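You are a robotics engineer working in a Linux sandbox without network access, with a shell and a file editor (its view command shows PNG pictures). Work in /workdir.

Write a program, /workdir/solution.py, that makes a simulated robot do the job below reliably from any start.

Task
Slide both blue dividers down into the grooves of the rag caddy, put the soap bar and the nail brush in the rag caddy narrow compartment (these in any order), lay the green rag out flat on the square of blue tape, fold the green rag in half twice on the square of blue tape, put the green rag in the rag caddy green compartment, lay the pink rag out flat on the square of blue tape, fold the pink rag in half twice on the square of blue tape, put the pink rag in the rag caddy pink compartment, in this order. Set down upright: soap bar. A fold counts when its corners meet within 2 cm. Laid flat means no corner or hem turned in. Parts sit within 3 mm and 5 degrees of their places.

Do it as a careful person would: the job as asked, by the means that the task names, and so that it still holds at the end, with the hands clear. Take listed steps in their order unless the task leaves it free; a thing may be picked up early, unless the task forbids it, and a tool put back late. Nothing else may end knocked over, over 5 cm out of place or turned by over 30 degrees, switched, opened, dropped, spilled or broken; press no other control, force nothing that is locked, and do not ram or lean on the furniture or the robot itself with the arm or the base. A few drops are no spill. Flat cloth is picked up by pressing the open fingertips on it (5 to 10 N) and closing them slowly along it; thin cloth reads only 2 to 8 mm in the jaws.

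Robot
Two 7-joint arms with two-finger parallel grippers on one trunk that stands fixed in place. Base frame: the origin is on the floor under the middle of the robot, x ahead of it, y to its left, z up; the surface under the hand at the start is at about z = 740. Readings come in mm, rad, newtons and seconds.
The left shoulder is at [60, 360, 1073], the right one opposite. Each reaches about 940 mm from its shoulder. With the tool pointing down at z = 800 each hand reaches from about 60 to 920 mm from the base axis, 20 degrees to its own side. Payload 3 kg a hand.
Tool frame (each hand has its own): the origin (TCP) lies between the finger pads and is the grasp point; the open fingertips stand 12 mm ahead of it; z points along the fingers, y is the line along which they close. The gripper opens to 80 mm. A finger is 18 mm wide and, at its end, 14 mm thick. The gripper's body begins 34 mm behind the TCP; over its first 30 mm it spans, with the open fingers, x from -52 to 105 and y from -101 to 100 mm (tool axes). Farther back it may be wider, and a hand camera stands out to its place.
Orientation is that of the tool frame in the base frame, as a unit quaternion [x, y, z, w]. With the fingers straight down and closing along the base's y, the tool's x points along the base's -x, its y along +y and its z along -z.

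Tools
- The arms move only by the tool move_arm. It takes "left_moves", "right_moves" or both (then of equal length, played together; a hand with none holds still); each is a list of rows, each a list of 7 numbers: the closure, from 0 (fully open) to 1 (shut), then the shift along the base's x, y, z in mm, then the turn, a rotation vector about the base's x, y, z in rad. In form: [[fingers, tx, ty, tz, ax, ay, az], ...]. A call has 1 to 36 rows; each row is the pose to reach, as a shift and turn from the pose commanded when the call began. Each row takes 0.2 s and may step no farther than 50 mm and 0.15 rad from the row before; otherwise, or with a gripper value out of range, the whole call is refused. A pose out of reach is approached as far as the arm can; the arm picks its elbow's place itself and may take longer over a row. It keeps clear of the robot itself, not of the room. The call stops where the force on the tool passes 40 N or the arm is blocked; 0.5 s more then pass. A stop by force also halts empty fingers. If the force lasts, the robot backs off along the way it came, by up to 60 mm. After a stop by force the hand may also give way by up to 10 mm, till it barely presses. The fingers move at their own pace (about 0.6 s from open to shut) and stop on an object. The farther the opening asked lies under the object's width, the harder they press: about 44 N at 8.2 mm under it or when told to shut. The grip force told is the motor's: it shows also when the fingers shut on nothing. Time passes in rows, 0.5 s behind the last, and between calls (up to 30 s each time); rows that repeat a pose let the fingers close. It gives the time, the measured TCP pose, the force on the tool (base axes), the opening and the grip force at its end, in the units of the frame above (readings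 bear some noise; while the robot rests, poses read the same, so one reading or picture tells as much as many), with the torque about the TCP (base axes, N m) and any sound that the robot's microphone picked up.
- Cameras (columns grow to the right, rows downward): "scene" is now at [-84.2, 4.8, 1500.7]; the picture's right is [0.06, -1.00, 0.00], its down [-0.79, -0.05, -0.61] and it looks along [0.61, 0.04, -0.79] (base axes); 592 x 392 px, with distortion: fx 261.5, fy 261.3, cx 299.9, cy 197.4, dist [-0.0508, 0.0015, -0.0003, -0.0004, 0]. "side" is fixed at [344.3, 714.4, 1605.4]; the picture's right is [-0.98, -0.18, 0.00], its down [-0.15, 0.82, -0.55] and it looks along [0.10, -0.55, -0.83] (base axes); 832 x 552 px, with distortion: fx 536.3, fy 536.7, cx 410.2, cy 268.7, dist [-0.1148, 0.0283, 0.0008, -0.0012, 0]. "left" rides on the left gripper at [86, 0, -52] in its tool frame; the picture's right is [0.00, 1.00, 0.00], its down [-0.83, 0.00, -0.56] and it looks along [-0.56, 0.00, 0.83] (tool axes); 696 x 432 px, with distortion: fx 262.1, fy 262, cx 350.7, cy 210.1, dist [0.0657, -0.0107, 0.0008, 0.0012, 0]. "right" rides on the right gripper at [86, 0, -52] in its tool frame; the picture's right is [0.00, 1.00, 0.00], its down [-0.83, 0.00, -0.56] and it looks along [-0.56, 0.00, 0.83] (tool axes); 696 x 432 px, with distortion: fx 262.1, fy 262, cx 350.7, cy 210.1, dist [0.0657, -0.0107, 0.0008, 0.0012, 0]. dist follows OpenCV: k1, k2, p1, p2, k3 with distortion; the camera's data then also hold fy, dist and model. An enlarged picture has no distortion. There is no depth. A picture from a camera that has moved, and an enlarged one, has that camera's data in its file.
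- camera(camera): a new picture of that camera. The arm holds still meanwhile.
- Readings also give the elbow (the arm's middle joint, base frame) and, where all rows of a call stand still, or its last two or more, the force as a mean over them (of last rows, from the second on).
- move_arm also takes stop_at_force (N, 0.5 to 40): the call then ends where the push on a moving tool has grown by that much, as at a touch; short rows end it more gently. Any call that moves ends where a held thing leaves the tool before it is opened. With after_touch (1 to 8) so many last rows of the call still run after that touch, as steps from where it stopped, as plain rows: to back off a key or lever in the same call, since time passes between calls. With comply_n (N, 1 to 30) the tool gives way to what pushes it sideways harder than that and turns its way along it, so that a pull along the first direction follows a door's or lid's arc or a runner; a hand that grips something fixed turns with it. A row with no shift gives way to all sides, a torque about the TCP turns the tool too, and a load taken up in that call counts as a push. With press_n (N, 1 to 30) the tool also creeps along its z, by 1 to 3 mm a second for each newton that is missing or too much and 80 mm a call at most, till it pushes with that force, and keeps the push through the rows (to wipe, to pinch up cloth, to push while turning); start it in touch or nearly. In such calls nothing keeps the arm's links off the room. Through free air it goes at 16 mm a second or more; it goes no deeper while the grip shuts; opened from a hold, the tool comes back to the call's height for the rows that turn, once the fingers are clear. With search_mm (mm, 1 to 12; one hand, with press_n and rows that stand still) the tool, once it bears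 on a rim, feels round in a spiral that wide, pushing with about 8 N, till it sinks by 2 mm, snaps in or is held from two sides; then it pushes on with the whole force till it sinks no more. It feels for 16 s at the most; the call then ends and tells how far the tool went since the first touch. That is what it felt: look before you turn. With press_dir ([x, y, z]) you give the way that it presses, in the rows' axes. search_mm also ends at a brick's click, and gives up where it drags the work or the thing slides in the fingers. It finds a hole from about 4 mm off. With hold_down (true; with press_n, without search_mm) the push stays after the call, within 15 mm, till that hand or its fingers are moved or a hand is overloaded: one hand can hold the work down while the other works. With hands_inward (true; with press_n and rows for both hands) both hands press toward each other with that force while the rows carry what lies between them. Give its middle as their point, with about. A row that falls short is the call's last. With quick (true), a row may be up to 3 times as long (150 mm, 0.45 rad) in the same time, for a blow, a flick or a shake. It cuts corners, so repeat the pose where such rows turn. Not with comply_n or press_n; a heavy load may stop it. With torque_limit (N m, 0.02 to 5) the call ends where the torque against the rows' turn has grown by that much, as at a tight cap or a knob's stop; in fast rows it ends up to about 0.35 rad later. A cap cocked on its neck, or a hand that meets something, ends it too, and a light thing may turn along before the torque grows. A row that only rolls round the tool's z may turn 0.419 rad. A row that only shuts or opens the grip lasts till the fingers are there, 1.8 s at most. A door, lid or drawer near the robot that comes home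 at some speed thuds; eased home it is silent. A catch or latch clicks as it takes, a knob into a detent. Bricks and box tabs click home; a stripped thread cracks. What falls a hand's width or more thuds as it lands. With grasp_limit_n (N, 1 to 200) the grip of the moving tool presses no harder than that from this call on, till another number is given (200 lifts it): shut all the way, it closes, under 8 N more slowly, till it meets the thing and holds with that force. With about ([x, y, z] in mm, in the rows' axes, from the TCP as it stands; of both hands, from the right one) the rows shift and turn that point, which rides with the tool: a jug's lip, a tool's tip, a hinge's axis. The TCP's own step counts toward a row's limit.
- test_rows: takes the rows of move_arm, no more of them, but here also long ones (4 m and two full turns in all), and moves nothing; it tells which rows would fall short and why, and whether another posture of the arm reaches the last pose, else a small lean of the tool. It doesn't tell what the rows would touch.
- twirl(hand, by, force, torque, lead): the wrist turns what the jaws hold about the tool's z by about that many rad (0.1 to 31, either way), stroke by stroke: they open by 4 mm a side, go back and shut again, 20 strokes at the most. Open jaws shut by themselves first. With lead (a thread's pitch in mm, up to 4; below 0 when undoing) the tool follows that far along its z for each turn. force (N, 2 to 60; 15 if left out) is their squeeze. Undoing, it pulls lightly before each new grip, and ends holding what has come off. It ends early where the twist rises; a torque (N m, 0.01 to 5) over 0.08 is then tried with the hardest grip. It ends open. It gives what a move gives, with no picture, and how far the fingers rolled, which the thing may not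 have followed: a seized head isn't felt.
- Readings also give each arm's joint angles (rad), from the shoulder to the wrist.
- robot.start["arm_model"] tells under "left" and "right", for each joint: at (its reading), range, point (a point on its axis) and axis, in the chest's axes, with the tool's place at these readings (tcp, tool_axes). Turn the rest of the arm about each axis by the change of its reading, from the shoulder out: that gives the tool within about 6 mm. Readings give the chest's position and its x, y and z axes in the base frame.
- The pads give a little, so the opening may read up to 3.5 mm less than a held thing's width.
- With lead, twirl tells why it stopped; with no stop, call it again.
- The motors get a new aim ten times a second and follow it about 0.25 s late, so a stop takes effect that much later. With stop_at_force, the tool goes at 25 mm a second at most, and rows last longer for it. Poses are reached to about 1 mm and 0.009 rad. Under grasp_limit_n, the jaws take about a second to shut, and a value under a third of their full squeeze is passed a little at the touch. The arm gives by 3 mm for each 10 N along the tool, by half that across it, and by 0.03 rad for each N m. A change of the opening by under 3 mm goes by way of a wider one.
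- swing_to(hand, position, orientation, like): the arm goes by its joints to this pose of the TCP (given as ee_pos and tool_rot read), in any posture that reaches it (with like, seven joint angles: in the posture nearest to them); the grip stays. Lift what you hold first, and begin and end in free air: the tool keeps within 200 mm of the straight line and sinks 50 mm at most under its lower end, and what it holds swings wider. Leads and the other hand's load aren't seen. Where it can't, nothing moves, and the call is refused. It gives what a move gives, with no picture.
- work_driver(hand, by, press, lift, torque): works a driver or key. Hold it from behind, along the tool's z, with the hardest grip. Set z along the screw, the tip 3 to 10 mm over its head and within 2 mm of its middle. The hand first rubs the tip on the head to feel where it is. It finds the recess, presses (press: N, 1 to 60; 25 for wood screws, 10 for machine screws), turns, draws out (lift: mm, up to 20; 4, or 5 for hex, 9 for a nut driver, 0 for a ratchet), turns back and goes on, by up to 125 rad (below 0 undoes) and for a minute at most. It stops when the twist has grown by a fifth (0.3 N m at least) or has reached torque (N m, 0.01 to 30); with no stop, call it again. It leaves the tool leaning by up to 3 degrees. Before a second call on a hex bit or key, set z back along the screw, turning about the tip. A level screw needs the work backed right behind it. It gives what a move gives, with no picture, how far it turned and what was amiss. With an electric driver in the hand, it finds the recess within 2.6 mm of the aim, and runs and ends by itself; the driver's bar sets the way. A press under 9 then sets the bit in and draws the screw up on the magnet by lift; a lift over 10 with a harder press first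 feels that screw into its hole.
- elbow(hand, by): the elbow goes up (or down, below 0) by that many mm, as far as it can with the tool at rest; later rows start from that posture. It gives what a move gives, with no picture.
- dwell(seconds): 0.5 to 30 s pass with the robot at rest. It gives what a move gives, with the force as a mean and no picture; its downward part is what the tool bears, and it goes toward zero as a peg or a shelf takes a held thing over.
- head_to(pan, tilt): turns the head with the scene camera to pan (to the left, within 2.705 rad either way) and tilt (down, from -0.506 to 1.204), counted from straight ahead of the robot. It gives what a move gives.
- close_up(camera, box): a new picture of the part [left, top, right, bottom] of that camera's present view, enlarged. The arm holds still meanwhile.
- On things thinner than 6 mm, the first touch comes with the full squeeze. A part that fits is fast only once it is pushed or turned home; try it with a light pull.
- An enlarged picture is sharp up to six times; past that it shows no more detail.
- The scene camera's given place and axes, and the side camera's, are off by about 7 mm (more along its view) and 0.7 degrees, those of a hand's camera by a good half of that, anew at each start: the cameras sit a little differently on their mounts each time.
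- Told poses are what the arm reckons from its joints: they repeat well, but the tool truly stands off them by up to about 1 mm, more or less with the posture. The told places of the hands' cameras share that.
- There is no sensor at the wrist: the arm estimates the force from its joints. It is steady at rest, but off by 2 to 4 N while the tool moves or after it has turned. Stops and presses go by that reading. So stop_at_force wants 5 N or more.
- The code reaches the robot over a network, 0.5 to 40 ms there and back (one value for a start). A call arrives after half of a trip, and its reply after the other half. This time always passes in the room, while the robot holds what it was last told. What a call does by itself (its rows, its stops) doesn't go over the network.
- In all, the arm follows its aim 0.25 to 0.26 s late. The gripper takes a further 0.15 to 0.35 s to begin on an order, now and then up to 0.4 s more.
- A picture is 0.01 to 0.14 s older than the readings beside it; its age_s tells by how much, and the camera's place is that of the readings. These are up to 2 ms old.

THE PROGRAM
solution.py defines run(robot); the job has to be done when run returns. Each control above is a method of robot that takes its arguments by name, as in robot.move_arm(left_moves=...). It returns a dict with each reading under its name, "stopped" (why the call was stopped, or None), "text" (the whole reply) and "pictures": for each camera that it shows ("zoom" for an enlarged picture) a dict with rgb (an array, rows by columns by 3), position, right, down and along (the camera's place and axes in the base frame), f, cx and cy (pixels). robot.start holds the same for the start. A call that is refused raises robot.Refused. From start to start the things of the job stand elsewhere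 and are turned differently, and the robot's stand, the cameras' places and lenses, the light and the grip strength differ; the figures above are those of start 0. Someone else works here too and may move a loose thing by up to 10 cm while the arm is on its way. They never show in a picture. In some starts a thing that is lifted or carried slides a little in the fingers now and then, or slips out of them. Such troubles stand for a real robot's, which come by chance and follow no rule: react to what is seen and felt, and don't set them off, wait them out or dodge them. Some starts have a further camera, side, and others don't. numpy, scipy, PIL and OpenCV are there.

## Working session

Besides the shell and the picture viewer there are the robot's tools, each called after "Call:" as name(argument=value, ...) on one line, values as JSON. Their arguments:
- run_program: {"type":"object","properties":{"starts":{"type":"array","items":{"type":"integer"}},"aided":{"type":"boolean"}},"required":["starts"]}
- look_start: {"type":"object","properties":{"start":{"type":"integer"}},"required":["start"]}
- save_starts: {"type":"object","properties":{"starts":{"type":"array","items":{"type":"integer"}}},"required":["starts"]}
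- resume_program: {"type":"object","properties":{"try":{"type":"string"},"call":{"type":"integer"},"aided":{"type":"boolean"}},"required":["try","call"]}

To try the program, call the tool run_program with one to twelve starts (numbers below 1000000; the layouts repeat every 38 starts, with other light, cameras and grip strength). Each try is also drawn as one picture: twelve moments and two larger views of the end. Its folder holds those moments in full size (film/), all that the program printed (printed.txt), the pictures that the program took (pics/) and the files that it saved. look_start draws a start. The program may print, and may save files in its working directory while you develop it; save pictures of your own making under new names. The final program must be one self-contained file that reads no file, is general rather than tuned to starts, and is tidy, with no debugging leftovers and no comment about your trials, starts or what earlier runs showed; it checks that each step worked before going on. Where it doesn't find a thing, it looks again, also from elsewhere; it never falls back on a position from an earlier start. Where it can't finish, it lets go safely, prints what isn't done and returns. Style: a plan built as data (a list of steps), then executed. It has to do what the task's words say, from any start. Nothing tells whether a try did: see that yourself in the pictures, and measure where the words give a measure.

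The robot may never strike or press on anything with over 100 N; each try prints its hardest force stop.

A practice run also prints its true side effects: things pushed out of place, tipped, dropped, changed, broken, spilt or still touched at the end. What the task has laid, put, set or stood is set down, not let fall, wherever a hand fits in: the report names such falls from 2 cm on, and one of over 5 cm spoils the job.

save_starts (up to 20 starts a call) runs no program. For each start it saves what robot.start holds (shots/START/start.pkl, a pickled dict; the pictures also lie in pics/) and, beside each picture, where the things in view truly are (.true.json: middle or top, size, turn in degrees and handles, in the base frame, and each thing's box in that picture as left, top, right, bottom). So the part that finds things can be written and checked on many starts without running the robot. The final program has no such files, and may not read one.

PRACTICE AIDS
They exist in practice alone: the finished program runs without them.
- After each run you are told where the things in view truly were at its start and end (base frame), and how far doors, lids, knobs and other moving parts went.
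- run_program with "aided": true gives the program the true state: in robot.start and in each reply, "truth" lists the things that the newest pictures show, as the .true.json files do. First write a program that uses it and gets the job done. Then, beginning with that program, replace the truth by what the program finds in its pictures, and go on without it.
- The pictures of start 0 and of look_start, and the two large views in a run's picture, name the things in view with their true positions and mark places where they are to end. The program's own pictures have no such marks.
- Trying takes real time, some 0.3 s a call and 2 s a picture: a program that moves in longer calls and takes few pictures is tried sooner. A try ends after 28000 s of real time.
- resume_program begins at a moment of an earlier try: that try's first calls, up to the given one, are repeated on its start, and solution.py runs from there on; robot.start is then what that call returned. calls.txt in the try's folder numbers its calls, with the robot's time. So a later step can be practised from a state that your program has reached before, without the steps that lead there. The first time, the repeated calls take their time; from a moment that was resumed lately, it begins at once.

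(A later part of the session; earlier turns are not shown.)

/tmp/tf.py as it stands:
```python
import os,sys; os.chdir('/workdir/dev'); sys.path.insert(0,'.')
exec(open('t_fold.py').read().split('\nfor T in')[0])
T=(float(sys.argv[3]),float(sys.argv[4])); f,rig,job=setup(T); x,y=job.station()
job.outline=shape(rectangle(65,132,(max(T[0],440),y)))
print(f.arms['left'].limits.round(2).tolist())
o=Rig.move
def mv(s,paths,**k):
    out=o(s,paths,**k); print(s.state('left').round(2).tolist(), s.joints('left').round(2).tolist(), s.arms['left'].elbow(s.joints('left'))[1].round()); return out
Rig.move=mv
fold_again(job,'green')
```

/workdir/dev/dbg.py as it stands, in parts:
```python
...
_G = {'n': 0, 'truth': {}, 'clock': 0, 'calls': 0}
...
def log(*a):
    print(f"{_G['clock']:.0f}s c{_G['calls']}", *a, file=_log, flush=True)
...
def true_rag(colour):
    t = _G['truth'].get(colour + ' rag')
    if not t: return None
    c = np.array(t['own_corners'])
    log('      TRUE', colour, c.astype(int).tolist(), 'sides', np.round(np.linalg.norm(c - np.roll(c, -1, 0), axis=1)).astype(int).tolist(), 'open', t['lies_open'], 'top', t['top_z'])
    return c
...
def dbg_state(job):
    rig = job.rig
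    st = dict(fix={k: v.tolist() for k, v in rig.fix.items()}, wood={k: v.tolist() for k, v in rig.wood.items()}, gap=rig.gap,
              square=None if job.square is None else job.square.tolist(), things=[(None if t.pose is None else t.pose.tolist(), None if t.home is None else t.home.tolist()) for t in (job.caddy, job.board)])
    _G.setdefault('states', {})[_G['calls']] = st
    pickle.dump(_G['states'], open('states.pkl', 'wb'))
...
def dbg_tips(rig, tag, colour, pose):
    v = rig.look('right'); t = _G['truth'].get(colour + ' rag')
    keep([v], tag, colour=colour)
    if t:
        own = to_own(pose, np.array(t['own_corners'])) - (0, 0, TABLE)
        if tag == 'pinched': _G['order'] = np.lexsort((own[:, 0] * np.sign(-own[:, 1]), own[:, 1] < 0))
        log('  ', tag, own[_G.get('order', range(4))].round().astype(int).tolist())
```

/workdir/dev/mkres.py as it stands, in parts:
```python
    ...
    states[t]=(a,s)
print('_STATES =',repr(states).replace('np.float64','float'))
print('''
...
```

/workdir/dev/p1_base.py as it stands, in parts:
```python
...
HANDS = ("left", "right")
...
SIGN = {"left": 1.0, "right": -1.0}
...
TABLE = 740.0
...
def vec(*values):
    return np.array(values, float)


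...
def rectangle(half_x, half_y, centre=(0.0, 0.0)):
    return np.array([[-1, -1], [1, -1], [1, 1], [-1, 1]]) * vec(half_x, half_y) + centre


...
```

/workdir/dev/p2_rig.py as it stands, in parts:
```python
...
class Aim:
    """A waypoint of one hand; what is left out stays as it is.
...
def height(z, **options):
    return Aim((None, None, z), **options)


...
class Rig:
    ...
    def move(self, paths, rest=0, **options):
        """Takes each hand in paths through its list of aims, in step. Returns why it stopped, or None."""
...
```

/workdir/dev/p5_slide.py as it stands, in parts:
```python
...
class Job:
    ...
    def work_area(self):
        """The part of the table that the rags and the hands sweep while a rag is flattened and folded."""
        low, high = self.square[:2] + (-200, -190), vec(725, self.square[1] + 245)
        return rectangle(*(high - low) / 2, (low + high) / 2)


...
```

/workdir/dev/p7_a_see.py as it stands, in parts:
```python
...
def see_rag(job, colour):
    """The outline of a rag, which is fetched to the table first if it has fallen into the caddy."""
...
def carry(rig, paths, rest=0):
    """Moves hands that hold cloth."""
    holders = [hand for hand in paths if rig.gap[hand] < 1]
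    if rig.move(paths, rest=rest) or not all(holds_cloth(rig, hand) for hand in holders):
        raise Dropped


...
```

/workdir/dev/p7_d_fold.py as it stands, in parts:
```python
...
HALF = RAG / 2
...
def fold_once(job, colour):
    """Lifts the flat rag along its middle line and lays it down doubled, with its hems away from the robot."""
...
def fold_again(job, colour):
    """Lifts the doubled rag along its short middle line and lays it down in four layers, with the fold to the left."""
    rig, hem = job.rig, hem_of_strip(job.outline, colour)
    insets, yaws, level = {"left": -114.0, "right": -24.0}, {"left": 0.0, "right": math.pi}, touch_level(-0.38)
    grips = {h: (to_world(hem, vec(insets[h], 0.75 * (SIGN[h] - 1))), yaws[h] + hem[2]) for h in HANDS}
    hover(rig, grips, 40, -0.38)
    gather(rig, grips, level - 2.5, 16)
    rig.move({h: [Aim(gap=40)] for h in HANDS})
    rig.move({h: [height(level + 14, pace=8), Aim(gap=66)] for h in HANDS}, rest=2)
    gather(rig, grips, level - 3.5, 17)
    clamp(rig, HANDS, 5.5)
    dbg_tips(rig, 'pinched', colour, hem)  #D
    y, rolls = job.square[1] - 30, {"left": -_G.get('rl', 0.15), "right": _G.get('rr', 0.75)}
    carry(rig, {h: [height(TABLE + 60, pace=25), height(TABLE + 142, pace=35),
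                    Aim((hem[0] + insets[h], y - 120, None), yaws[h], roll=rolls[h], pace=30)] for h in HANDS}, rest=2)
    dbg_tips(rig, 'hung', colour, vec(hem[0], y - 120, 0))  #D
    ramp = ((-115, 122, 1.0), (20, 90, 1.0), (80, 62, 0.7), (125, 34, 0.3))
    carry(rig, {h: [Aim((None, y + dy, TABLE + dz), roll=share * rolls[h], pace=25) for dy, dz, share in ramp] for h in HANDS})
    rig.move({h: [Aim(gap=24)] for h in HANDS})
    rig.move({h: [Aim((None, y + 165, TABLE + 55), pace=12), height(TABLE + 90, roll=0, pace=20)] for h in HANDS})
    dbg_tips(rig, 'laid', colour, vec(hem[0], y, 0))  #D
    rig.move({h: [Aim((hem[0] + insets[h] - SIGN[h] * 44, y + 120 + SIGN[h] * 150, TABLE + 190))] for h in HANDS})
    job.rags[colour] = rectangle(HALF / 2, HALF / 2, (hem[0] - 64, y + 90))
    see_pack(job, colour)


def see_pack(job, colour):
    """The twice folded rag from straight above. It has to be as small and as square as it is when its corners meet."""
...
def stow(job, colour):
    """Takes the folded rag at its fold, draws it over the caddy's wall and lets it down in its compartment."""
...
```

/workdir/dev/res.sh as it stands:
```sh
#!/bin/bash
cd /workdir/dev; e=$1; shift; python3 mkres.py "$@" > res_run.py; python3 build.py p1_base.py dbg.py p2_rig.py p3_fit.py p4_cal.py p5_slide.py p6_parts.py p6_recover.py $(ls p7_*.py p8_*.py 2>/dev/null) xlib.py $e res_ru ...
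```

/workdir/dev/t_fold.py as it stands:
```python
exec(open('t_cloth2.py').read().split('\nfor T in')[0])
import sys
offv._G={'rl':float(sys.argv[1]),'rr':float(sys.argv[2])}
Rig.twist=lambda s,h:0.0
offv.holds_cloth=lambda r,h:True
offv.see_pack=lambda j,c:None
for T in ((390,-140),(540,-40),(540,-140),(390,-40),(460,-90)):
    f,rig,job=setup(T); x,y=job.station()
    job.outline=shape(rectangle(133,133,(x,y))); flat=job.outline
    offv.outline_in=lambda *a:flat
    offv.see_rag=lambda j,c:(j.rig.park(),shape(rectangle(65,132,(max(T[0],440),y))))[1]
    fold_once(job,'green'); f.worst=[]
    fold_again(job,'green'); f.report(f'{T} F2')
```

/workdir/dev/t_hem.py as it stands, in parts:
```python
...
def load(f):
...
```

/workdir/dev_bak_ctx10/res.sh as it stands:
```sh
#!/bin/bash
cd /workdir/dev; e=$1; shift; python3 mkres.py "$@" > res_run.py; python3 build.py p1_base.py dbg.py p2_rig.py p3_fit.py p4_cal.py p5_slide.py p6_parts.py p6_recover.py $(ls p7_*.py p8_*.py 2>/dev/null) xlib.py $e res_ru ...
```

```bash
cd /workdir/dev; python3 - <<'E'
s=open('p7_d_fold.py').read()
s=s.replace("""    rig.move({h: [Aim((hem[0] + insets[h] - SIGN[h] * 44, y + 120 + SIGN[h] * 150, TABLE + 190))] for h in HANDS})
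""","""    rig.move({"right": [Aim((hem[0] + 40, y - 90, TABLE + 190))], "left": [Aim(), Aim((hem[0] - 60, None, TABLE + 190), pitch=0)]})
""")
open('p7_d_fold.py','w').write(s)
E
python3 t_fold.py 0.15 0.75
cat > x2.py <<'E'

def exp(job, tag):
    colour = 'green'
    job.rags[colour] = job.work_area(); job.outline = see_rag(job, colour); true_rag(colour)
    fold_once(job, colour)
    try: fold_again(job, colour)
    except Dropped: log('Dropped')
    dbg_state(job)
    stow(job, colour)
E
./res.sh x2.py 036:2:158
```

```text
     elbow right [0.35, 0.28, 0.0, 2.84, -0.01, 0.02, -1.21]
(390, -140) F2 | left: elbow out 321 swivel -170..-38 room 0.34 j3 | right: elbow out 362 swivel -9..36 room 0.67 j7
     elbow left [-2.18, -0.58, 3.08, 1.86, -0.48, 0.39, 1.37]
(540, -40) F2 | left: elbow out 328 swivel -98..15 room -0.54 j3 | right: elbow out 388 swivel -27..98 room 0.49 j2
(540, -140) F2 | left: elbow out 330 swivel -101..-30 room 0.21 j3 | right: elbow out 427 swivel -28..107 room 0.71 j2
(390, -40) F2 | left: elbow out 341 swivel -136..-20 room 0.20 j4 | right: elbow out 356 swivel -20..83 room 0.76 j4
(460, -90) F2 | left: elbow out 322 swivel -161..-38 room 0.18 j3 | right: elbow out 370 swivel -18..84 room 0.78 j4
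3205 lines
```

Call:
resume_program(try="036_start2", call=158, aided=true)

```text
start 2: the program ran to its end; ended at 404 s after 49 calls; force stops 1, the hardest at 40 N; side effects: none; picture: runs/099_start2/film.png
truly, at the start (base frame, mm): rag caddy middle [420.0, 228.0, 760.0], turned 179.0 degrees; divider middle [660.0, -221.0, 769.0], turned 40.0 degrees; divider middle [631.0, -188.0, 769.0], turned 40.0 degrees; soap bar middle [747.0, -119.0, 764.0], turned 130.0 degrees; rag caddy narrow compartment top [417.0, 54.0, 746.0], turned 179.0 degrees; nail brush middle [796.0, -77.0, 764.0], turned 130.0 degrees; green rag middle [353.0, -435.0, 758.0], its own corners [[291.0, -530.0, 741.0], [336.0, -447.0, 741.0], [355.0, -308.0, 741.0], [341.0, -489.0, 771.0]], 27% lying open; square of blue tape top [440.0, -140.0, 740.0], turned -90.0 degrees; rag caddy green compartment top [422.0, 337.0, 746.0], turned 179.0 degrees; pink rag middle [575.0, -434.0, 759.0], its own corners [[623.0, -445.0, 741.0], [584.0, -342.0, 750.0], [528.0, -341.0, 741.0], [549.0, -554.0, 741.0]], 34% lying open; rag caddy pink compartment top [419.0, 163.0, 746.0], turned 179.0 degrees; divider board middle [695.0, -163.0, 750.0], turned 40.0 degrees
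truly, at the end (base frame, mm): rag caddy middle [459.0, 327.0, 760.0], turned 179.0 degrees; divider middle [799.0, -360.0, 769.0], turned 41.0 degrees; divider middle [771.0, -327.0, 769.0], turned 41.0 degrees; soap bar middle [887.0, -258.0, 764.0], turned 131.0 degrees; rag caddy narrow compartment top [457.0, 154.0, 746.0], turned 179.0 degrees; nail brush middle [935.0, -216.0, 764.0], turned 131.0 degrees; green rag middle [438.0, -77.0, 747.0], its own corners [[493.0, -141.0, 741.0], [481.0, -146.0, 741.0], [491.0, -150.0, 742.0], [498.0, -148.0, 752.0]], 26% lying open; square of blue tape top [440.0, -140.0, 740.0], turned -90.0 degrees; rag caddy green compartment top [460.0, 436.0, 746.0], turned 179.0 degrees; pink rag middle [575.0, -434.0, 759.0], its own corners [[623.0, -445.0, 741.0], [584.0, -342.0, 750.0], [528.0, -341.0, 741.0], [549.0, -554.0, 741.0]], 34% lying open; rag caddy pink compartment top [458.0, 263.0, 746.0], turned 179.0 degrees; divider board middle [835.0, -302.0, 750.0], turned 41.0 degrees
CRASH
```

```bash
cd /workdir/runs; cat 099_start2/log.txt | cut -c1-170 | sed 's/, /,/g'
```

```text
0s c2       TRUE green [[574,9,742],[307,9,741],[309,-256,741],[573,-256,746]] sides [267,265,264,265] open 1.0 top 746.0
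318s c4    corner err scene [-0.7 -0.2] [-1.8 -2.4]
318s c4    corner err scene [-1.1  1.1] [0.4 0.3]
318s c5    corner err scene [ 0.9 -0. ] [1.1 0.1]
318s c5    corner err scene [ 3.9 -0.2] [4.  3.2]
323s c8 pressed | l p[440.8 -10.2 754.2] y-89.4 F[-0.2  1.   6.2] w40.1 | r p[ 443.4 -237.2  754. ] y91.1 F[ 0.6 -1.5  8.4] w40.3
325s c9 gathered | l p[440.3  -9.9 754.2] y-89.4 F[1.7 0.  3.9] w11.2 | r p[ 444.3 -237.1  753.9] y91.0 F[ 0.1 -0.1  6.3] w12.0
328s c11 clamped | l p[440.4  -9.4 754.6] y-89.4 F[ 1.1 -0.6  0.3] w2.3 | r p[ 443.6 -236.7  753.8] y91.1 F[1.1 0.8 2.7] w2.3
344s c19    strip box 132.3 272.4 0.49
344s c19 FOLD1 miss [8.  0.9 7. ] [6.  0.9 3. ] corners [[-13,-134,1],[-5,-133,8],[-8,131,5],[-2,132,8]] top 763.0
344s c19    strip slant 0.012 x [-128.3    0.1] y 262.9 area 0.49
354s c22 pressed | l p[ 391.5 -127.5  756.4] y0.4 F[ 0.9  0.2 10.5] w34.0 | r p[ 481.8 -127.2  756.7] y180.7 F[-1.8 -1.7 13.4] w40.3
357s c23 gathered | l p[ 392.  -127.4  756.3] y0.8 F[ 0.2  0.8 10.4] w15.2 | r p[ 482.7 -126.2  757.1] y180.8 F[-0.6 -0.3 13.4] w15.0
364s c27 pressed | l p[ 391.3 -127.5  756.1] y0.4 F[-1.3  2.8 14. ] w65.9 | r p[ 481.7 -126.8  757. ] y180.9 F[-2.3 -0.7 13.2] w66.3
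368s c28 gathered | l p[ 391.9 -128.2  756.1] y0.6 F[ 2.8  1.3 12.7] w16.0 | r p[ 482.7 -126.6  756.9] y180.6 F[ 1.  -0.1 15. ] w20.1
371s c30 clamped | l p[ 391.4 -127.   757.6] y0.6 F[0.2 2.1 2.5] w3.6 | r p[ 481.2 -126.9  757.6] y180.8 F[2.1 0.  2.4] w4.4
371s c31    pinched [[4,101,8],[-4,101,5],[-9,-105,1],[0,-103,8]]
374s c33    hung [[0,-2,23],[-11,-5,22],[-12,-36,28],[-5,-48,35]]
380s c37    laid [[-12,28,1],[-24,23,1],[-14,19,2],[-7,21,12]]
395s c43 FOLD2 green spread 20.3 [[-21,6,1],[-33,1,1],[-23,-3,2],[-16,-1,12]] top 776.0 open 0.26
395s c43    pack 150.6 143.5 area 0.269
395s c43    pack box 143.9 144.5 fill 0.915
395s c43 Dropped
398s c45 recheck doubt 0.61 rag caddy (280,280,0.28) [0.2 0.1 0.3]
404s c49 FOLD2 green spread 20.3 [[-21,7,1],[-33,2,1],[-23,-2,2],[-16,0,12]] top 776.0 open 0.26
404s c49    pack 151.2 143.5 area 0.27
404s c49    pack box 144.2 144.9 fill 0.914
404s c49 Traceback (most recent call last):
  File "solution.py",line 3201,in run
    try: exp(job,tag)
         ~~~^^^^^^^^^^
  File "solution.py",line 3188,in exp
    stow(job,colour)
    ~~~~^^^^^^^^^^^^^
  File "solution.py",line 2683,in stow
    pack = see_pack(job,colour)
  File "solution.py",line 2662,in see_pack
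    raise Dropped
<run_path>.Dropped

404s c49 done
```

```bash
cd /workdir/runs/099_start2; ls; python3 - <<'E'
import glob,cv2,numpy as np,pickle
ims=[cv2.resize(cv2.imread(sorted(glob.glob('d*_pack.jpg'))[0]),(432,432))]
for f in sorted(glob.glob('k*.pkl'))[1:3]:
    ims.append(pickle.load(open(f,'rb'))[0]['rgb'][::-1,::-1,::-1][:,:560])
cv2.imwrite('/tmp/m.png',np.hstack(ims))
E
```

```text
arms.txt
calls.txt
d01_strip.jpg
d01_strip.pkl
d05_pack.jpg
d05_pack.pkl
d06_pack.jpg
d06_pack.pkl
film
film.png
k02_pinched.pkl
k03_hung.pkl
k04_laid.pkl
log.txt
pics
printed.txt
solution.py
states.pkl
```

View /tmp/m.png

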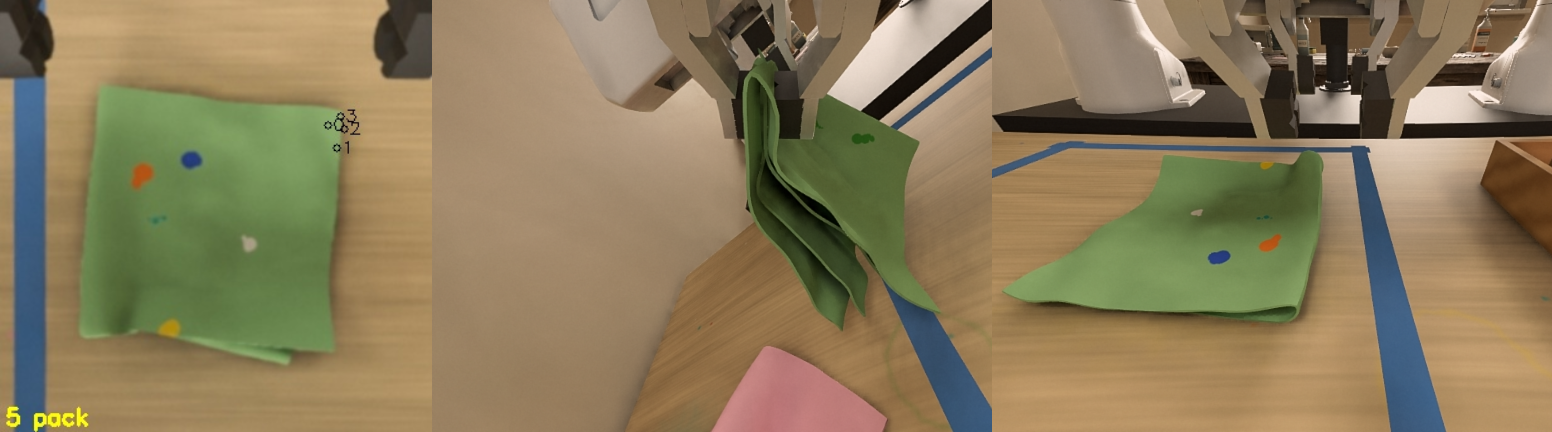

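```bash
cd /workdir/dev; cp p7_d_fold.py /tmp/p7_d_left.py; python3 - <<'E'
s=open('p7_d_fold.py').read()
old=s[s.index("    y, rolls = job.square[1] - 30"):s.index("    see_pack(job, colour)\n\n\ndef see_pack")]
new='''    y, roll = job.square[1] + 35, _G.get('rl', 0.6)
    carry(rig, {h: [height(TABLE + 60, pace=25), height(TABLE + 142, pace=35),
                    Aim((hem[0] + insets[h], y + 120, None), yaws[h], roll=SIGN[h] * roll, pace=30)] for h in HANDS}, rest=2)
    dbg_tips(rig, 'hung', colour, vec(hem[0], y + 120, 0))  #D
    ramp = ((115, 122, roll), (-20, 90, roll), (-80, 62, 0.45), (-125, 34, 0.25))
    carry(rig, {h: [Aim((None, y + dy, TABLE + dz), roll=SIGN[h] * r, pace=25) for dy, dz, r in ramp] for h in HANDS})
    rig.move({h: [Aim(gap=24)] for h in HANDS})
    rig.move({h: [Aim((None, y - 165, TABLE + 55), pace=12), height(TABLE + 90, roll=0, pace=20)] for h in HANDS})
    dbg_tips(rig, 'laid', colour, vec(hem[0], y, 0))  #D
    rig.move({h: [Aim((hem[0] + insets[h] + 25 - 25 * SIGN[h], y - 120 + SIGN[h] * 140, TABLE + 190))] for h in HANDS})
    job.rags[colour] = rectangle(HALF / 2, HALF / 2, (hem[0] - 64, y - 90))
'''
s=s.replace(old,new)
open('p7_d_fold.py','w').write(s)
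E
python3 t_fold.py 0.6 0;  python3 t_fold.py 0.75 0; python3 /tmp/tf.py 0.6 0 540 -40 | tail -7
```

```text
     elbow right [0.35, 0.28, 0.0, 2.84, -0.01, 0.02, -1.21]
     elbow left [-2.12, -0.65, 3.08, 2.07, -0.95, 0.34, 1.87]
(390, -140) F2 | left: elbow out 321 swivel -170..19 room -0.42 j3 | right: elbow out 362 swivel -9..36 room 0.08 j7
     elbow right [0.55, 0.74, 0.05, 1.52, 0.79, 1.05, -3.13]
(540, -40) F2 | left: elbow out 328 swivel -171..-32 room 0.21 j3 | right: elbow out 383 swivel -39..133 room 0.24 j7
(540, -140) F2 | left: elbow out 330 swivel -145..-30 room 0.26 j3 | right: elbow out 466 swivel -28..153 room 0.64 j7
(390, -40) F2 | left: elbow out 341 swivel -175..-20 room 0.20 j4 | right: elbow out 371 swivel -20..119 room 0.49 j7
     elbow left [-2.21, -0.6, 3.07, 2.16, -1.1, 0.28, 1.93]
(460, -90) F2 | left: elbow out 322 swivel -161..25 room -0.47 j3 | right: elbow out 384 swivel -18..108 room 0.40 j7
     elbow right [0.35, 0.28, 0.0, 2.84, -0.01, 0.02, -1.21]
     elbow left [-2.12, -0.65, 3.08, 2.07, -0.95, 0.34, 1.87]
(390, -140) F2 | left: elbow out 321 swivel -170..20 room -0.43 j3 | right: elbow out 362 swivel -10..41 room -0.09 j7
     elbow right [0.54, 0.74, 0.04, 1.56, 0.96, 1.06, -3.31]
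(540, -40) F2 | left: elbow out 328 swivel -181..-32 room 0.21 j3 | right: elbow out 383 swivel -47..151 room 0.07 j7
(540, -140) F2 | left: elbow out 330 swivel -149..-30 room 0.26 j3 | right: elbow out 490 swivel -28..170 room 0.53 j7
(390, -40) F2 | left: elbow out 341 swivel -185..-20 room 0.20 j4 | right: elbow out 398 swivel -20..141 room 0.32 j7
     elbow left [-2.21, -0.6, 3.07, 2.16, -1.1, 0.28, 1.93]
(460, -90) F2 | left: elbow out 322 swivel -161..26 room -0.48 j3 | right: elbow out 408 swivel -18..126 room 0.23 j7
[491.0, -26.0, 756.48, -0.0, -0.38, 0.0, 17.0] [-1.86, -0.72, 2.67, 2.22, 0.04, 0.03, 0.9] -87.0
[491.0, -26.0, 756.48, -0.0, -0.38, 0.0, 0.0] [-1.86, -0.72, 2.67, 2.22, 0.04, 0.03, 0.9] -87.0
[491.0, 115.0, 882.0, -0.0, -0.38, 0.6, 0.0] [-1.36, -0.5, 2.05, 2.38, -0.43, 0.65, 0.97] -123.0
[491.0, -130.0, 774.0, -0.0, -0.38, 0.25, 0.0] [-1.67, -0.89, 2.55, 1.8, -0.0, 0.57, 1.02] -97.0
[491.0, -130.0, 774.0, -0.0, -0.38, 0.25, 24.0] [-1.67, -0.89, 2.55, 1.8, -0.0, 0.57, 1.02] -97.0
[491.0, -170.0, 830.0, -0.0, -0.38, -0.0, 24.0] [-1.71, -0.76, 2.6, 1.85, 0.08, 0.42, 0.99] -81.0
[491.0, 15.0, 930.0, -0.0, -0.38, -0.0, 24.0] [-1.51, -0.23, 2.22, 2.4, -0.22, 0.32, 0.94] -54.0
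```

```bash
cd /workdir/dev; cp /tmp/p7_d_left.py p7_d_fold.py; python3 t_fold.py 0.35 0.65; python3 /tmp/tf.py 0.35 0.65 540 -40 | tail -8;  python3 /tmp/tf.py 0.35 0.65 390 -40 | tail -7; grep -h "strays" ../runs/043_start*/log.txt | wc -l;  grep -h "strays" ../runs/043_start*/log.txt | cut -d' ' -f3- | cut -c1-150 | sed 's/np.float64//; s/array//' | head -20
```

```text
     elbow right [0.35, 0.28, 0.0, 2.84, -0.01, 0.02, -1.21]
(390, -140) F2 | left: elbow out 321 swivel -170..-38 room 0.04 j3 | right: elbow out 362 swivel -7..34 room 0.67 j7
(540, -40) F2 | left: elbow out 328 swivel -98..10 room -0.35 j3 | right: elbow out 387 swivel -27..98 room 0.51 j2
     elbow left [-2.12, -0.77, 3.09, 1.59, -0.34, 0.3, 1.37]
     elbow left [-2.39, -0.62, 3.06, 2.11, -1.14, 0.13, 1.83]
(540, -140) F2 | left: elbow out 330 swivel -101..36 room -0.69 j3 | right: elbow out 425 swivel -28..105 room 0.72 j2
(390, -40) F2 | left: elbow out 341 swivel -136..-17 room -0.15 j3 | right: elbow out 354 swivel -20..82 room 0.76 j4
(460, -90) F2 | left: elbow out 322 swivel -161..-1 room -0.27 j3 | right: elbow out 368 swivel -18..82 room 0.78 j4
[491.0, -26.0, 750.98, -0.0, -0.38, 0.0, 17.0] [-1.87, -0.73, 2.67, 2.22, 0.05, 0.02, 0.9] -87.0
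[491.0, -26.0, 756.48, -0.0, -0.38, 0.0, 17.0] [-1.86, -0.72, 2.67, 2.22, 0.04, 0.03, 0.9] -87.0
[491.0, -26.0, 756.48, -0.0, -0.38, 0.0, 0.0] [-1.86, -0.72, 2.67, 2.22, 0.04, 0.03, 0.9] -87.0
[491.0, -190.0, 882.0, -0.0, -0.38, -0.35, 0.0] [-1.91, -0.6, 2.84, 1.97, 0.23, 0.1, 0.87] -42.0
[491.0, 55.0, 774.0, 0.0, -0.38, -0.1, 0.0] [-2.15, -0.57, 2.86, 2.45, 0.21, -0.2, 0.58] -47.0
[491.0, 55.0, 774.0, 0.0, -0.38, -0.1, 24.0] [-2.15, -0.57, 2.86, 2.45, 0.21, -0.2, 0.58] -47.0
[491.0, 95.0, 830.0, 0.0, -0.38, 0.0, 24.0] [-1.81, -0.42, 2.49, 2.55, 0.26, -0.03, 0.5] -77.0
[545.0, 95.0, 930.0, 0.0, -0.0, 0.0, 24.0] [-1.96, -0.27, 2.45, 2.19, 0.25, 0.76, 0.33] -46.0
[391.0, -26.0, 756.48, -0.0, -0.38, 0.0, 17.0] [-1.54, -0.67, 2.58, 2.43, 0.26, -0.03, 0.9] -105.0
[391.0, -26.0, 756.48, -0.0, -0.38, 0.0, 0.0] [-1.54, -0.67, 2.58, 2.43, 0.26, -0.03, 0.9] -105.0
[391.0, -190.0, 882.0, 0.0, -0.38, -0.35, 0.0] [-1.52, -0.53, 2.62, 2.17, 0.4, 0.04, 0.89] -68.0
[391.0, 55.0, 774.0, 0.0, -0.38, -0.1, 0.0] [-1.91, -0.5, 2.83, 2.66, 0.37, -0.32, 0.63] -50.0
[391.0, 55.0, 774.0, 0.0, -0.38, -0.1, 24.0] [-1.91, -0.5, 2.83, 2.66, 0.37, -0.32, 0.63] -50.0
[391.0, 95.0, 830.01, 0.0, -0.38, 0.0, 24.0] [-1.35, -0.37, 2.31, 2.75, 0.65, -0.09, 0.37] -88.0
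[444.99, 95.0, 930.01, 0.0, 0.0, -0.0, 24.0] [-0.93, -0.26, 1.55, 2.48, 0.4, 0.71, 0.31] -77.0
99
   strays right 13 of 18 (([  33.6, -290.8, 1391. ]), (-64.57679016723151)) [-0.06, -0.24, 0.96, 2.94, 0.58, 0.39, -1.23] now -31.0
   strays right 13 of 18 (([  33.6, -290.8, 1391. ]), (-64.5800068304666)) [-0.06, -0.24, 0.96, 2.94, 0.58, 0.39, -1.23] now -32.0
   strays right 0 of 5 (([  32.3, -289.1, 1390.5]), (-66.61552397587431)) [-0.08, -0.25, 0.98, 2.94, 0.58, 0.39, -1.23] now -98.0
   strays left 11 of 14 (([ 183.3,  185.1, 1319.7]), (-60.63797477566751)) [-2.04, -0.47, 2.75, 2.72, -0.25, -0.54, 1.1] now -38.0
   strays left 11 of 14 (([ 183.3,  185.1, 1319.7]), (-60.650579693214254)) [-2.04, -0.47, 2.75, 2.72, -0.25, -0.54, 1.1] now -38.0
   strays left 4 of 7 (([  57.8,  273.4, 1388. ]), (-66.89130053804423)) [-0.46, -0.22, 1.19, 2.94, -0.19, 0.02, 0.93] now -86.0
   strays left 4 of 7 (([  57.8,  273.4, 1388. ]), (-66.90904228990146)) [-0.46, -0.22, 1.19, 2.94, -0.19, 0.02, 0.93] now -85.0
   strays left 0 of 3 (([  48.5,  265.7, 1385.6]), (-76.99377989239005)) [-0.48, -0.25, 1.25, 2.95, -0.0, 0.02, 0.8] now -90.0
   strays left 0 of 26 (([  26.7,  436.9, 1388.7]), (60.69769761768394)) [0.76, -0.47, -0.41, 3.02, -1.04, 0.36, 1.3] now 62.0
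   strays left 0 of 26 (([  26.6,  436.8, 1388.7]), (60.575565204117716)) [0.76, -0.47, -0.41, 3.02, -1.04, 0.36, 1.3] now 62.0
   strays left 0 of 23 (([ -10.3,  484.7, 1366.5]), (120.32952246986092)) [0.71, -0.64, -0.64, 3.01, -0.99, 0.48, 0.94] now 112.0
   strays left 0 of 23 (([ -10.3,  484.6, 1366.6]), (120.2334862912675)) [0.71, -0.64, -0.64, 3.01, -0.99, 0.48, 0.94] now 112.0
   strays left 6 of 8 (([ -43. ,  262. , 1367.2]), (-140.89355393969058)) [-0.2, -0.49, 1.17, 2.97, 1.02, 0.2, -0.01] now -127.0
   strays left 0 of 26 (([-139. ,  204.4, 1280.4]), (-252.2780506671758)) [-0.34, -0.93, 1.3, 2.98, 1.31, 0.61, -0.24] now -255.0
   strays left 0 of 26 (([-100.1,  246.7, 1334.4]), (-195.08350900140047)) [-0.22, -0.71, 1.15, 3.01, 1.08, 0.4, -0.11] now -200.0
   strays left 0 of 23 (([ -82.2,  236. , 1339.8]), (-179.70360601686366)) [-0.36, -0.74, 0.91, 3.0, 0.98, 0.49, -0.36] now -180.0
   strays left 0 of 23 (([ -82.2,  236. , 1339.8]), (-179.68044484135157)) [-0.36, -0.74, 0.91, 3.0, 0.98, 0.49, -0.36] now -181.0
   strays left 0 of 1 (([  27.6,   70. , 1219.3]), (-202.01390783919797)) [-1.22, -0.95, 2.18, 2.37, 1.88, 0.42, -0.54] now -202.0
   strays left 1 of 26 (([ -43.3,  248.4, 1361.8]), (-151.62600646437883)) [-0.34, -0.57, 1.02, 2.96, 0.96, 0.31, -0.22] now -151.0
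   strays left 0 of 1 (([  27.4,   69.2, 1217.5]), (-202.10609960675637)) [-1.23, -0.95, 2.18, 2.36, 1.89, 0.41, -0.55] now -202.0
```

```bash
cd /workdir/dev; python3 - <<'E'
s=open('p7_d_fold.py').read()
s=s.replace("""{"left": -_G.get('rl', 0.15), "right": _G.get('rr', 0.75)}""","""{"left": -0.3, "right": 0.55}""").replace("(80, 62, 0.7), (125, 34, 0.3))","(80, 62, 0.75), (125, 34, 0.4))")
open('p7_d_fold.py','w').write(s)
E
python3 tr2.py 043 | cut -c1-1100 | head -60
```

```text
## 043_start38  STOPc92 STOPc109
  [179s lay green out flat] |c131 26c4h0 L272 t(18,106,179) L332 t(64,66,87) |c193 58c2h3 R-1 |c207 96c4h4 d350/372u4.2@2 |c214 92c4h4 R1 |c228 92c4h4 R-1 |c242 94c4h3 d348/363u6.4@2 |c248 90c4h4 d347/365u5.1@2 |c255 97c4h4 d368/373u1.9@2 |c261 99c4h4 R1 |c275 91c4h3 R-1 |c289 94c4h4 d351/363u5.8@2 |c297 90c4h4 R1 |c311 89c3h4 R-1 |c325 94c4h3 d351/358u6.5@2 |c331 91c4h4 d347/366u5.3@2 |c337 98c4h4 d368/374u2.1@2 |c347 100c4h4 R1 |c361 83c4h3 L325 t(19,95,128) L324 t(79,111,122) |c422 74c3h3 R-1 |c436 93c4h3 d352/363u6.8@2 |c443 91c4h4 d348/366u5.5@2 |c449 98c4h4 d369/374u2.0@2 |c456 99c4h4 d372/375u1.1@2
  [879s fold green in half] box(129.8 270.0 0.486)
  [907s fold green in half again] F1[-7. -2. 0.][7. 1. 0.] FOLD2c493=24.6 box(143.7 144.1 fill 0.935) SETBACKc493
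  [964s lay green out flat] |c503 28c2h0 L177 t(18,62,77) L336 t(65,92,102) |c563 71c2h2 R-1 |c577 98c4h4 d374/377u0.6@1
  [1109s fold green in half] box(135.9 282.9 0.499) F1[ 7. 17. 6.][-21. 17. 2.] SETBACKc589
  [1140s lay green out flat] |c599 50c1h2 R-1 |c616 56c3h2 R1 |c630 95c3h4 R-1 |c644 98c4h4 d361/371u2.2@4 |c650 100c4h4 d370/378u1.6@5 |c656 100c4h4 d373/376u0.6@2
  [1267s fold green in half] box(129.0 271.9 0.482)
  [1294s fold green in half again] F1[8. 2. 3.][6. 1. 5.] FOLD2c686=29.6 box(141.3 151.9 fill 0.897) SETBACKc686
  [1341s lay green out flat] |c696 28c2h0 L269 t(21,32,139) L250 t(59,65,217)
## 043_start39  STOPc69 STOPc84 STOPc93 STOPc102 STOPc115 STOPc139 STOPc184
  [332s lay green out flat] |c205 24c2h0 L284 t(19,75,114) L341 t(63,96,114) |c266 68c2h2 R-1 |c280 92c4h4 R1 |c294 93c4h4 R-1 |c309 81c4h2 L334 tX L336 t(63,125,128) |c367 58c3h2 R-1 |c381 99c4h4 d369/377u1.6@5 |c387 100c4h4 d376/377u0.4@0
  [721s fold green in half] box(132.7 271.6 0.488)
  [749s fold green in half again] F1[18. 6.1 5. ][5. 3. 6.] FOLD2c417=43.6 box(146.2 153.9 fill 0.879) SETBACKc417
  [804s lay green out flat] |c427 26c3h0 L286 t(27,65,188) L320 t(62,76,82) |c488 60c4h2 R-1 |c502 99c4h4 d370/376u1.1@5 |c508 100c4h4 d375/376u0.7@1
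  [966s fold green in half] box(132.0 268.0 0.49)
  [994s fold green in half again] F1[6. 2. 0.][ 6. -1. 1.] FOLD2c535=27.7 box(141.3 145.8 fill 0.941)
  [1032s put green in its compart] FOLD2c541=27.7 box(141.5 145.8 fill 0.939) STOWEDc550=115.4 SETBACKc550
  [1072s lay green out flat] STOPc583 |c596 29c2h0 L225 t(24,47,171) L321 t(69,139,162) |c656 62c2h0 L316 t(31,87,119) L317 t(22,94,133) L318 t(41,68,87) |c741 57c2h1 L329 t(18,95,136)
## 043_start40  STOPc62 DROPc62 STOPc101 DROPc125 STOPc146 STOPc160 STOPc174 STOPc191
  [372s lay green out flat] |c212 26c3h0 L280 t(25,61,118) L336 t(82,86,100) |c273 63c3h2 R-1 |c288 93c4h4 d344/374u5.5@5 |c299 92c4h4 R1 |c313 85c4h4 R-1 |c328 96c3h4 d360/370u2.6@2 |c334 98c4h4 d366/380u2.5@5 |c342 99c4h4 d375/377u0.7@0
  [669s fold green in half] box(130.7 271.7 0.49)
  [698s fold green in half again] F1[10.1 4.8 0. ][-1.9 7. 1. ] FOLD2c369=42.5 box(146.9 157.4 fill 0.864) SETBACKc369
  [742s lay green out flat] |c379 26c3h0 L254 t(84,88,246) L249 t(36,42,173) L244 t(54,67,200) L240 t(43,67,185) L293 t(72,89,139) |c516 75c3h3 R-1 STOPc527 |c530 92c4h4 d356/365u4.3@2 |c536 91c4h4 d356/375u3.6@5 |c543 97c4h4 d372/374u1.4@1 |c553 97c4h4 d373/374u1.4@1 |c562 97c4h4 d372/374u1.3@1 |c572 97c4h4 d374/374u1.4@1 R-1 |c586 92c4h4 d357/360u5.6@2 |c592 98c4h4 d366/375u1.8@2 |c605 99c4h4 d369/378u1.6@5 |c611 100c4h4 d375/377u0.6@0
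  [1183s fold green in half] box(133.7 270.5 0.496)
  [1210s fold green in half again] F1[6.9 5.1 1. ][7. 1.1 1. ] FOLD2c638=31.8 box(143.1 147.3 fill 0.898) SETBACKc638
  [1257s lay green out flat] |c648 25c2h0 L249 t(30,34,139) L241 t(101,102,255) L249 tX L246 t(20,23,124)
## 043_start42  STOPc121
  [228s lay green out flat] |c141 29c4h1 L269 t(26,71,147) L324 t(53,69,123) |c201 67c3h2 R-1 |c215 100c4h4 d369/376u1.2@5 |c221 101c4h4 d375/377u0.6@0
  [414s fold green in half] box(131.3 268.0 0.489)
  [439s fold green in half again] F1[5. 5. 8.][4. 2. 1.] FOLD2c252=18.2 box(137.7 142.0 fill 0.945)
  [489s put green in its compart] FOLD2c258=18.2 box(137.5 142.1 fill 0.946) FOLD2c267=21.6 box(138.9 142.4 fill 0.94) STOWEDc276=26.0
  [537s lay pink out flat] |c281 42c3h0 L323 t(25,123,141) L333 t(63,88,92) |c342 39c2h1 L329 t(26,98,130) L335 t(72,75,118) |c404 34c0h1 L306 t(26,98,120) L322 t(66,76,83) |c464 35c2h1 L304 t(25,90,123) L335 tX L334 t(62,73,77) |c551 34c2h1 L326 t(34,79,107) L311 t(21,97,115) L330 t(99,116,120) |c637 35c1h1 L303 t(20,121,124) L335 t(50,74,75) |c698 36c2h1 L318 t(29,88,100) L330 t(74,75,78) |c759 63c3h2 R-1 |c774 94c3h4 d360/375u2.7@5 |c780 99c4h4 d374/379u1.0@1
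  [1431s fold pink in half]
## 043_start43  STOPc69 STOPc97 STOPc106 STOPc115 STOPc128 STOPc134 STOPc137 STOPc140 STOPc145 STOPc148 STOPc151 STOPc156 STOPc159 STOPc162 STOPc167 STOPc170 STOPc173 STOPc195 STOPc196 STOPc248 STOPc258 STOPc267 DROPc271 STOPc291 STOPc301 STOPc310 STOPc319 STOPc324 DROPc324 STOPc389 STOPc399 STOPc408 STOPc417 STOPc455 STOPc472
  [1016s lay green out flat] |c504 22c4h0 L269 t(22,31,156) L333 t(41,72,108) |c565 46c3h2 R-1 |c580 90c4h4 R1 |c594 98c4h4 R-1 |c608 94c4h4 R1 |c622 97c4h4 R-1 |c636 80c4h2 L322 t(22,99,137) L328 t(57,67,137) |c696 72c3h3 R-1
## 043_start45  STOPc68 STOPc101 STOPc118
  [211s lay green out flat] |c139 26c2h0 L285 t(29,73,146) L326 t(60,118,139) |c200 64c1h1 R-1 STOPc205 |c215 87c3h3 R1 |c229 87c3h3 R-1 |c244 86c4h3 R1 |c258 82c3h2 L311 t(22,96,126) L337 t(73,75,112) |c318 69c2h2 R-1 |c332 100c3h4 d367/378u2.0@5 |c338 101c3h4 d374/378u1.1@0 |c345 101c3h4 d374/378u1.2@0 R1 |c359 96c4h4 R-1 |c373 98c3h4 d370/371u1.0@0
  [712s fold green in half] box(131.6 269.5 0.483)
  [739s fold green in half again] F1[6. 2. 2.][ 2. -3. 0.] FOLD2c404=24.2 box(144.2 146.5 fill 0.926) SETBACKc404
  [794s lay green out flat] |c414 28c2h0 L182 t(64,95,100) L250 t(19,36,138) L259 t(79,85,226) L251 t(20,70,171) L327 t(76,101,102) |c552 61c5h2 R-1 |c566 90c4h4 R1 |c580 93c3h4 R-1 |c594 80c1h2 L323 t(14,73,128) L327 t(68,74,118) |c654 69c2h2 R-1 |c672 94c3h4 d362/365u2.1@3 |c678 97c3h4 d362/380u3.2@5 |c684 100c3h4 d372/376u1.7@2 R1 |c699 99c3h4 R-1 |c714 99c4h4 d366/374u1.4@4 |c721 100c4h4 d370/374u1.2@1 |c727 99c4h4 d370/374u1.2@1 |c734 99c4h4 d370/372u1.4@2 |c741 99c4h4 d371/373u1.3@2 |c748 99c4h4 d372/373u1.1@2
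  [1441s fold green in half]
## 043_start47  STOPc71
  [219s lay green out flat] |c146 25c3h0 L270 t(25,67,144) L334 t(85,90,109) |c207 74c3h2 R-1 |c222 92c4h3 R1 |c236 83c4h3 R-1 |c250 80c3h2 L298 tX L295 t(36,74,114) L313 t(24,62,164) L334 t(46,75,81) |c359 56c3h2 R-1 |c375 94c4h4 d361/369u3.0@2 |c381 99c4h4 d373/374u1.1@2 |c387 99c4h4 d374/375u1.1@2 |c393 100c4h4 d373/380u1.2@5 |c400 101c4h4 d375/380u0.8@5
  [730s fold green in half] box(133.2 271.6 0.493)
  [757s fold green in half again] F1[ 5. -1. 1.][10. -2.9 1. ] FOLD2c425=35.4 box(139.2 144.3 fill 0.937)
  [789s put green in its compart] FOLD2c432=35.4 box(138.8 143.4 fill 0.941) FOLD2c441=33.7 box(136.0 144.9 fill 0.924) STOWEDc450=25.0
  [838s lay pink out flat] |c455 34c3h0 DROPc459 |c470 35c3h0 L377 t(62,65,143) |c518 63c2h2 R-1 DROPc519 |c530 63c3h2 R-1 |c545 90c3h4 d347/358u4.9@2 |c551 90c4h4 d352/364u3.5@4 |c557 99c4h4 R-1 |c572 81c4h2 R1 |c586 100c4h4 R-1 |c600 92c4h3 R1 |c614 87c4h3 R-1 |c630 81c4h2 L344 t(67,78,115) |c666 69c3h2 R-1 |c680 80c3h2 R1 |c694 82c4h4 R-1 |c709 81c4h2 L293 t(15,110,111)
## 043_start48  STOPc72 STOPc105 STOPc122
  [230s lay green out flat] |c142 28c3h0 L281 t(25,84,167) L354 t(68,76,79) |c203 58c3h2 R-1 STOPc214 |c218 85c2h4 R1 |c232 96c4h4 R-1 |c246 98c4h4 d367/373u1.4@4 STOPc248 |c254 99c4h4 d372/374u0.7@0
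  [484s fold green in half] box(131.0 270.8 0.491)
  [510s fold green in half again] F1[ 6. -3. 4.][-9. 3. 0.] FOLD2c304=31.8 box(145.5 147.1 fill 0.916) SETBACKc304
  [583s lay green out flat] |c314 28c2h0 L150 t(57,62,69) L133 t(21,37,64) DROPc371 |c386 22c2h0 L150 t(11,14,22) L132 t(123,129,134) L137 t(13,18,27) L273 tX L338 t(86,87,98) |c522 37c2h2 L312 t(21,102,126) L327 t(63,64,81) |c583 68c3h2 R-1 |c598 91c2h2 d342/357u6.4@2 |c604 92c2h3 d353/354u6.1@2 |c610 91c2h3 R1 |c624 95c3h4 R1 |c639 88c3h4 R-1 |c656 91c3h4 d347/369u4.7@2 |c663 90c4h4 d356/362u4.6@2 |c669 94c3h4 d350/374u4.6@2 R1 |c683 88c3h3 R-1 |c700 94c4h4 d350/374u4.5@2 |c706 92c4h4 d359/362u4.8@2 |c713 96c4h4 d359/374u4.0@2 |c719 94c3h4 d356/366u4.6@2 R1 |c733 81c3h4 L321 t(21,115,132)
## 043_start50  STOPc104 STOPc121
  [212s lay green out flat] |c142 25c3h0 L277 t(22,73,167) L333 t(55,63,152) |c202 53c2h3 R-1 |c216 90c4h4 d353/363u6.1@2 |c222 97c4h4 d370/372u2.3@2 |c228 98c4h4 d370/377u1.4@2 |c234 99c4h4 d372/376u1.1@2
  [421s fold green in half] box(132.9 272.1 0.49)
  [448s fold green in half again] F1[ 6. -5. 2.][-11. 5.1 3. ] FOLD2c261=38.4 box(142.2 146.8 fill 0.899) SETBACKc261
  [493s lay green out flat] |c271 27c1h0 L329 t(20,112,146) L333 t(54,69,95) |c331 42c1h1 L330 t(18,106,119) L331 t(76,81,99) |c392 42c1h1 L314 t(18,110,141) L339 t(67,76,88) |c453 62c1h2 R-1 |c468 93c2h6 R1 |c483 97c3h6 R1 |c497 92c3h6 R-1 |c511 92c3h4 d348/370u4.0@4 |c517 94c3h4 d356/359u5.6@2 |c523 98c3h4 d354/376u4.3@2 R1 STOPc532 |c538 98c3h4 R-1 |c554 95c4h4 d355/372u3.2@5 |c560 91c3h4 d357/361u3.3@2 |c566 95c4h4 d360/374u2.5@2 R1 |c580 81c3h3 L330 t(25,119,124) L333 tX L334 t(71,80,119) |c666 69c2h4 R-1 STOPc674 |c684 85c3h4 R1 |c698 91c3h4 R-1 STOPc703 |c713 89c4h3 d349/351u7.4@2 |c720 89c3h4 R1 |c734 88c3h3 R-1 |c748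 87c3h3 R1
## 043_start52  STOPc81 DROPc81 DROPc100 STOPc121 STOPc135 STOPc149 STOPc166
  [307s lay green out flat] |c187 26c2h0 L285 t(22,53,144) L335 t(53,65,94) |c249 61c3h2 R-1 |c263 88c4h3 R1 |c277 98c4h4 R-1 |c291 80c3h2 R1 |c305 97c4h4 R-1 |c319 81c3h2 L336 t(76,104,129) |c354 58c3h2 R-1 |c369 97c4h4 R1 |c383 100c4h4 R-1 |c397 100c4h4 d373/374u0.5@2
```

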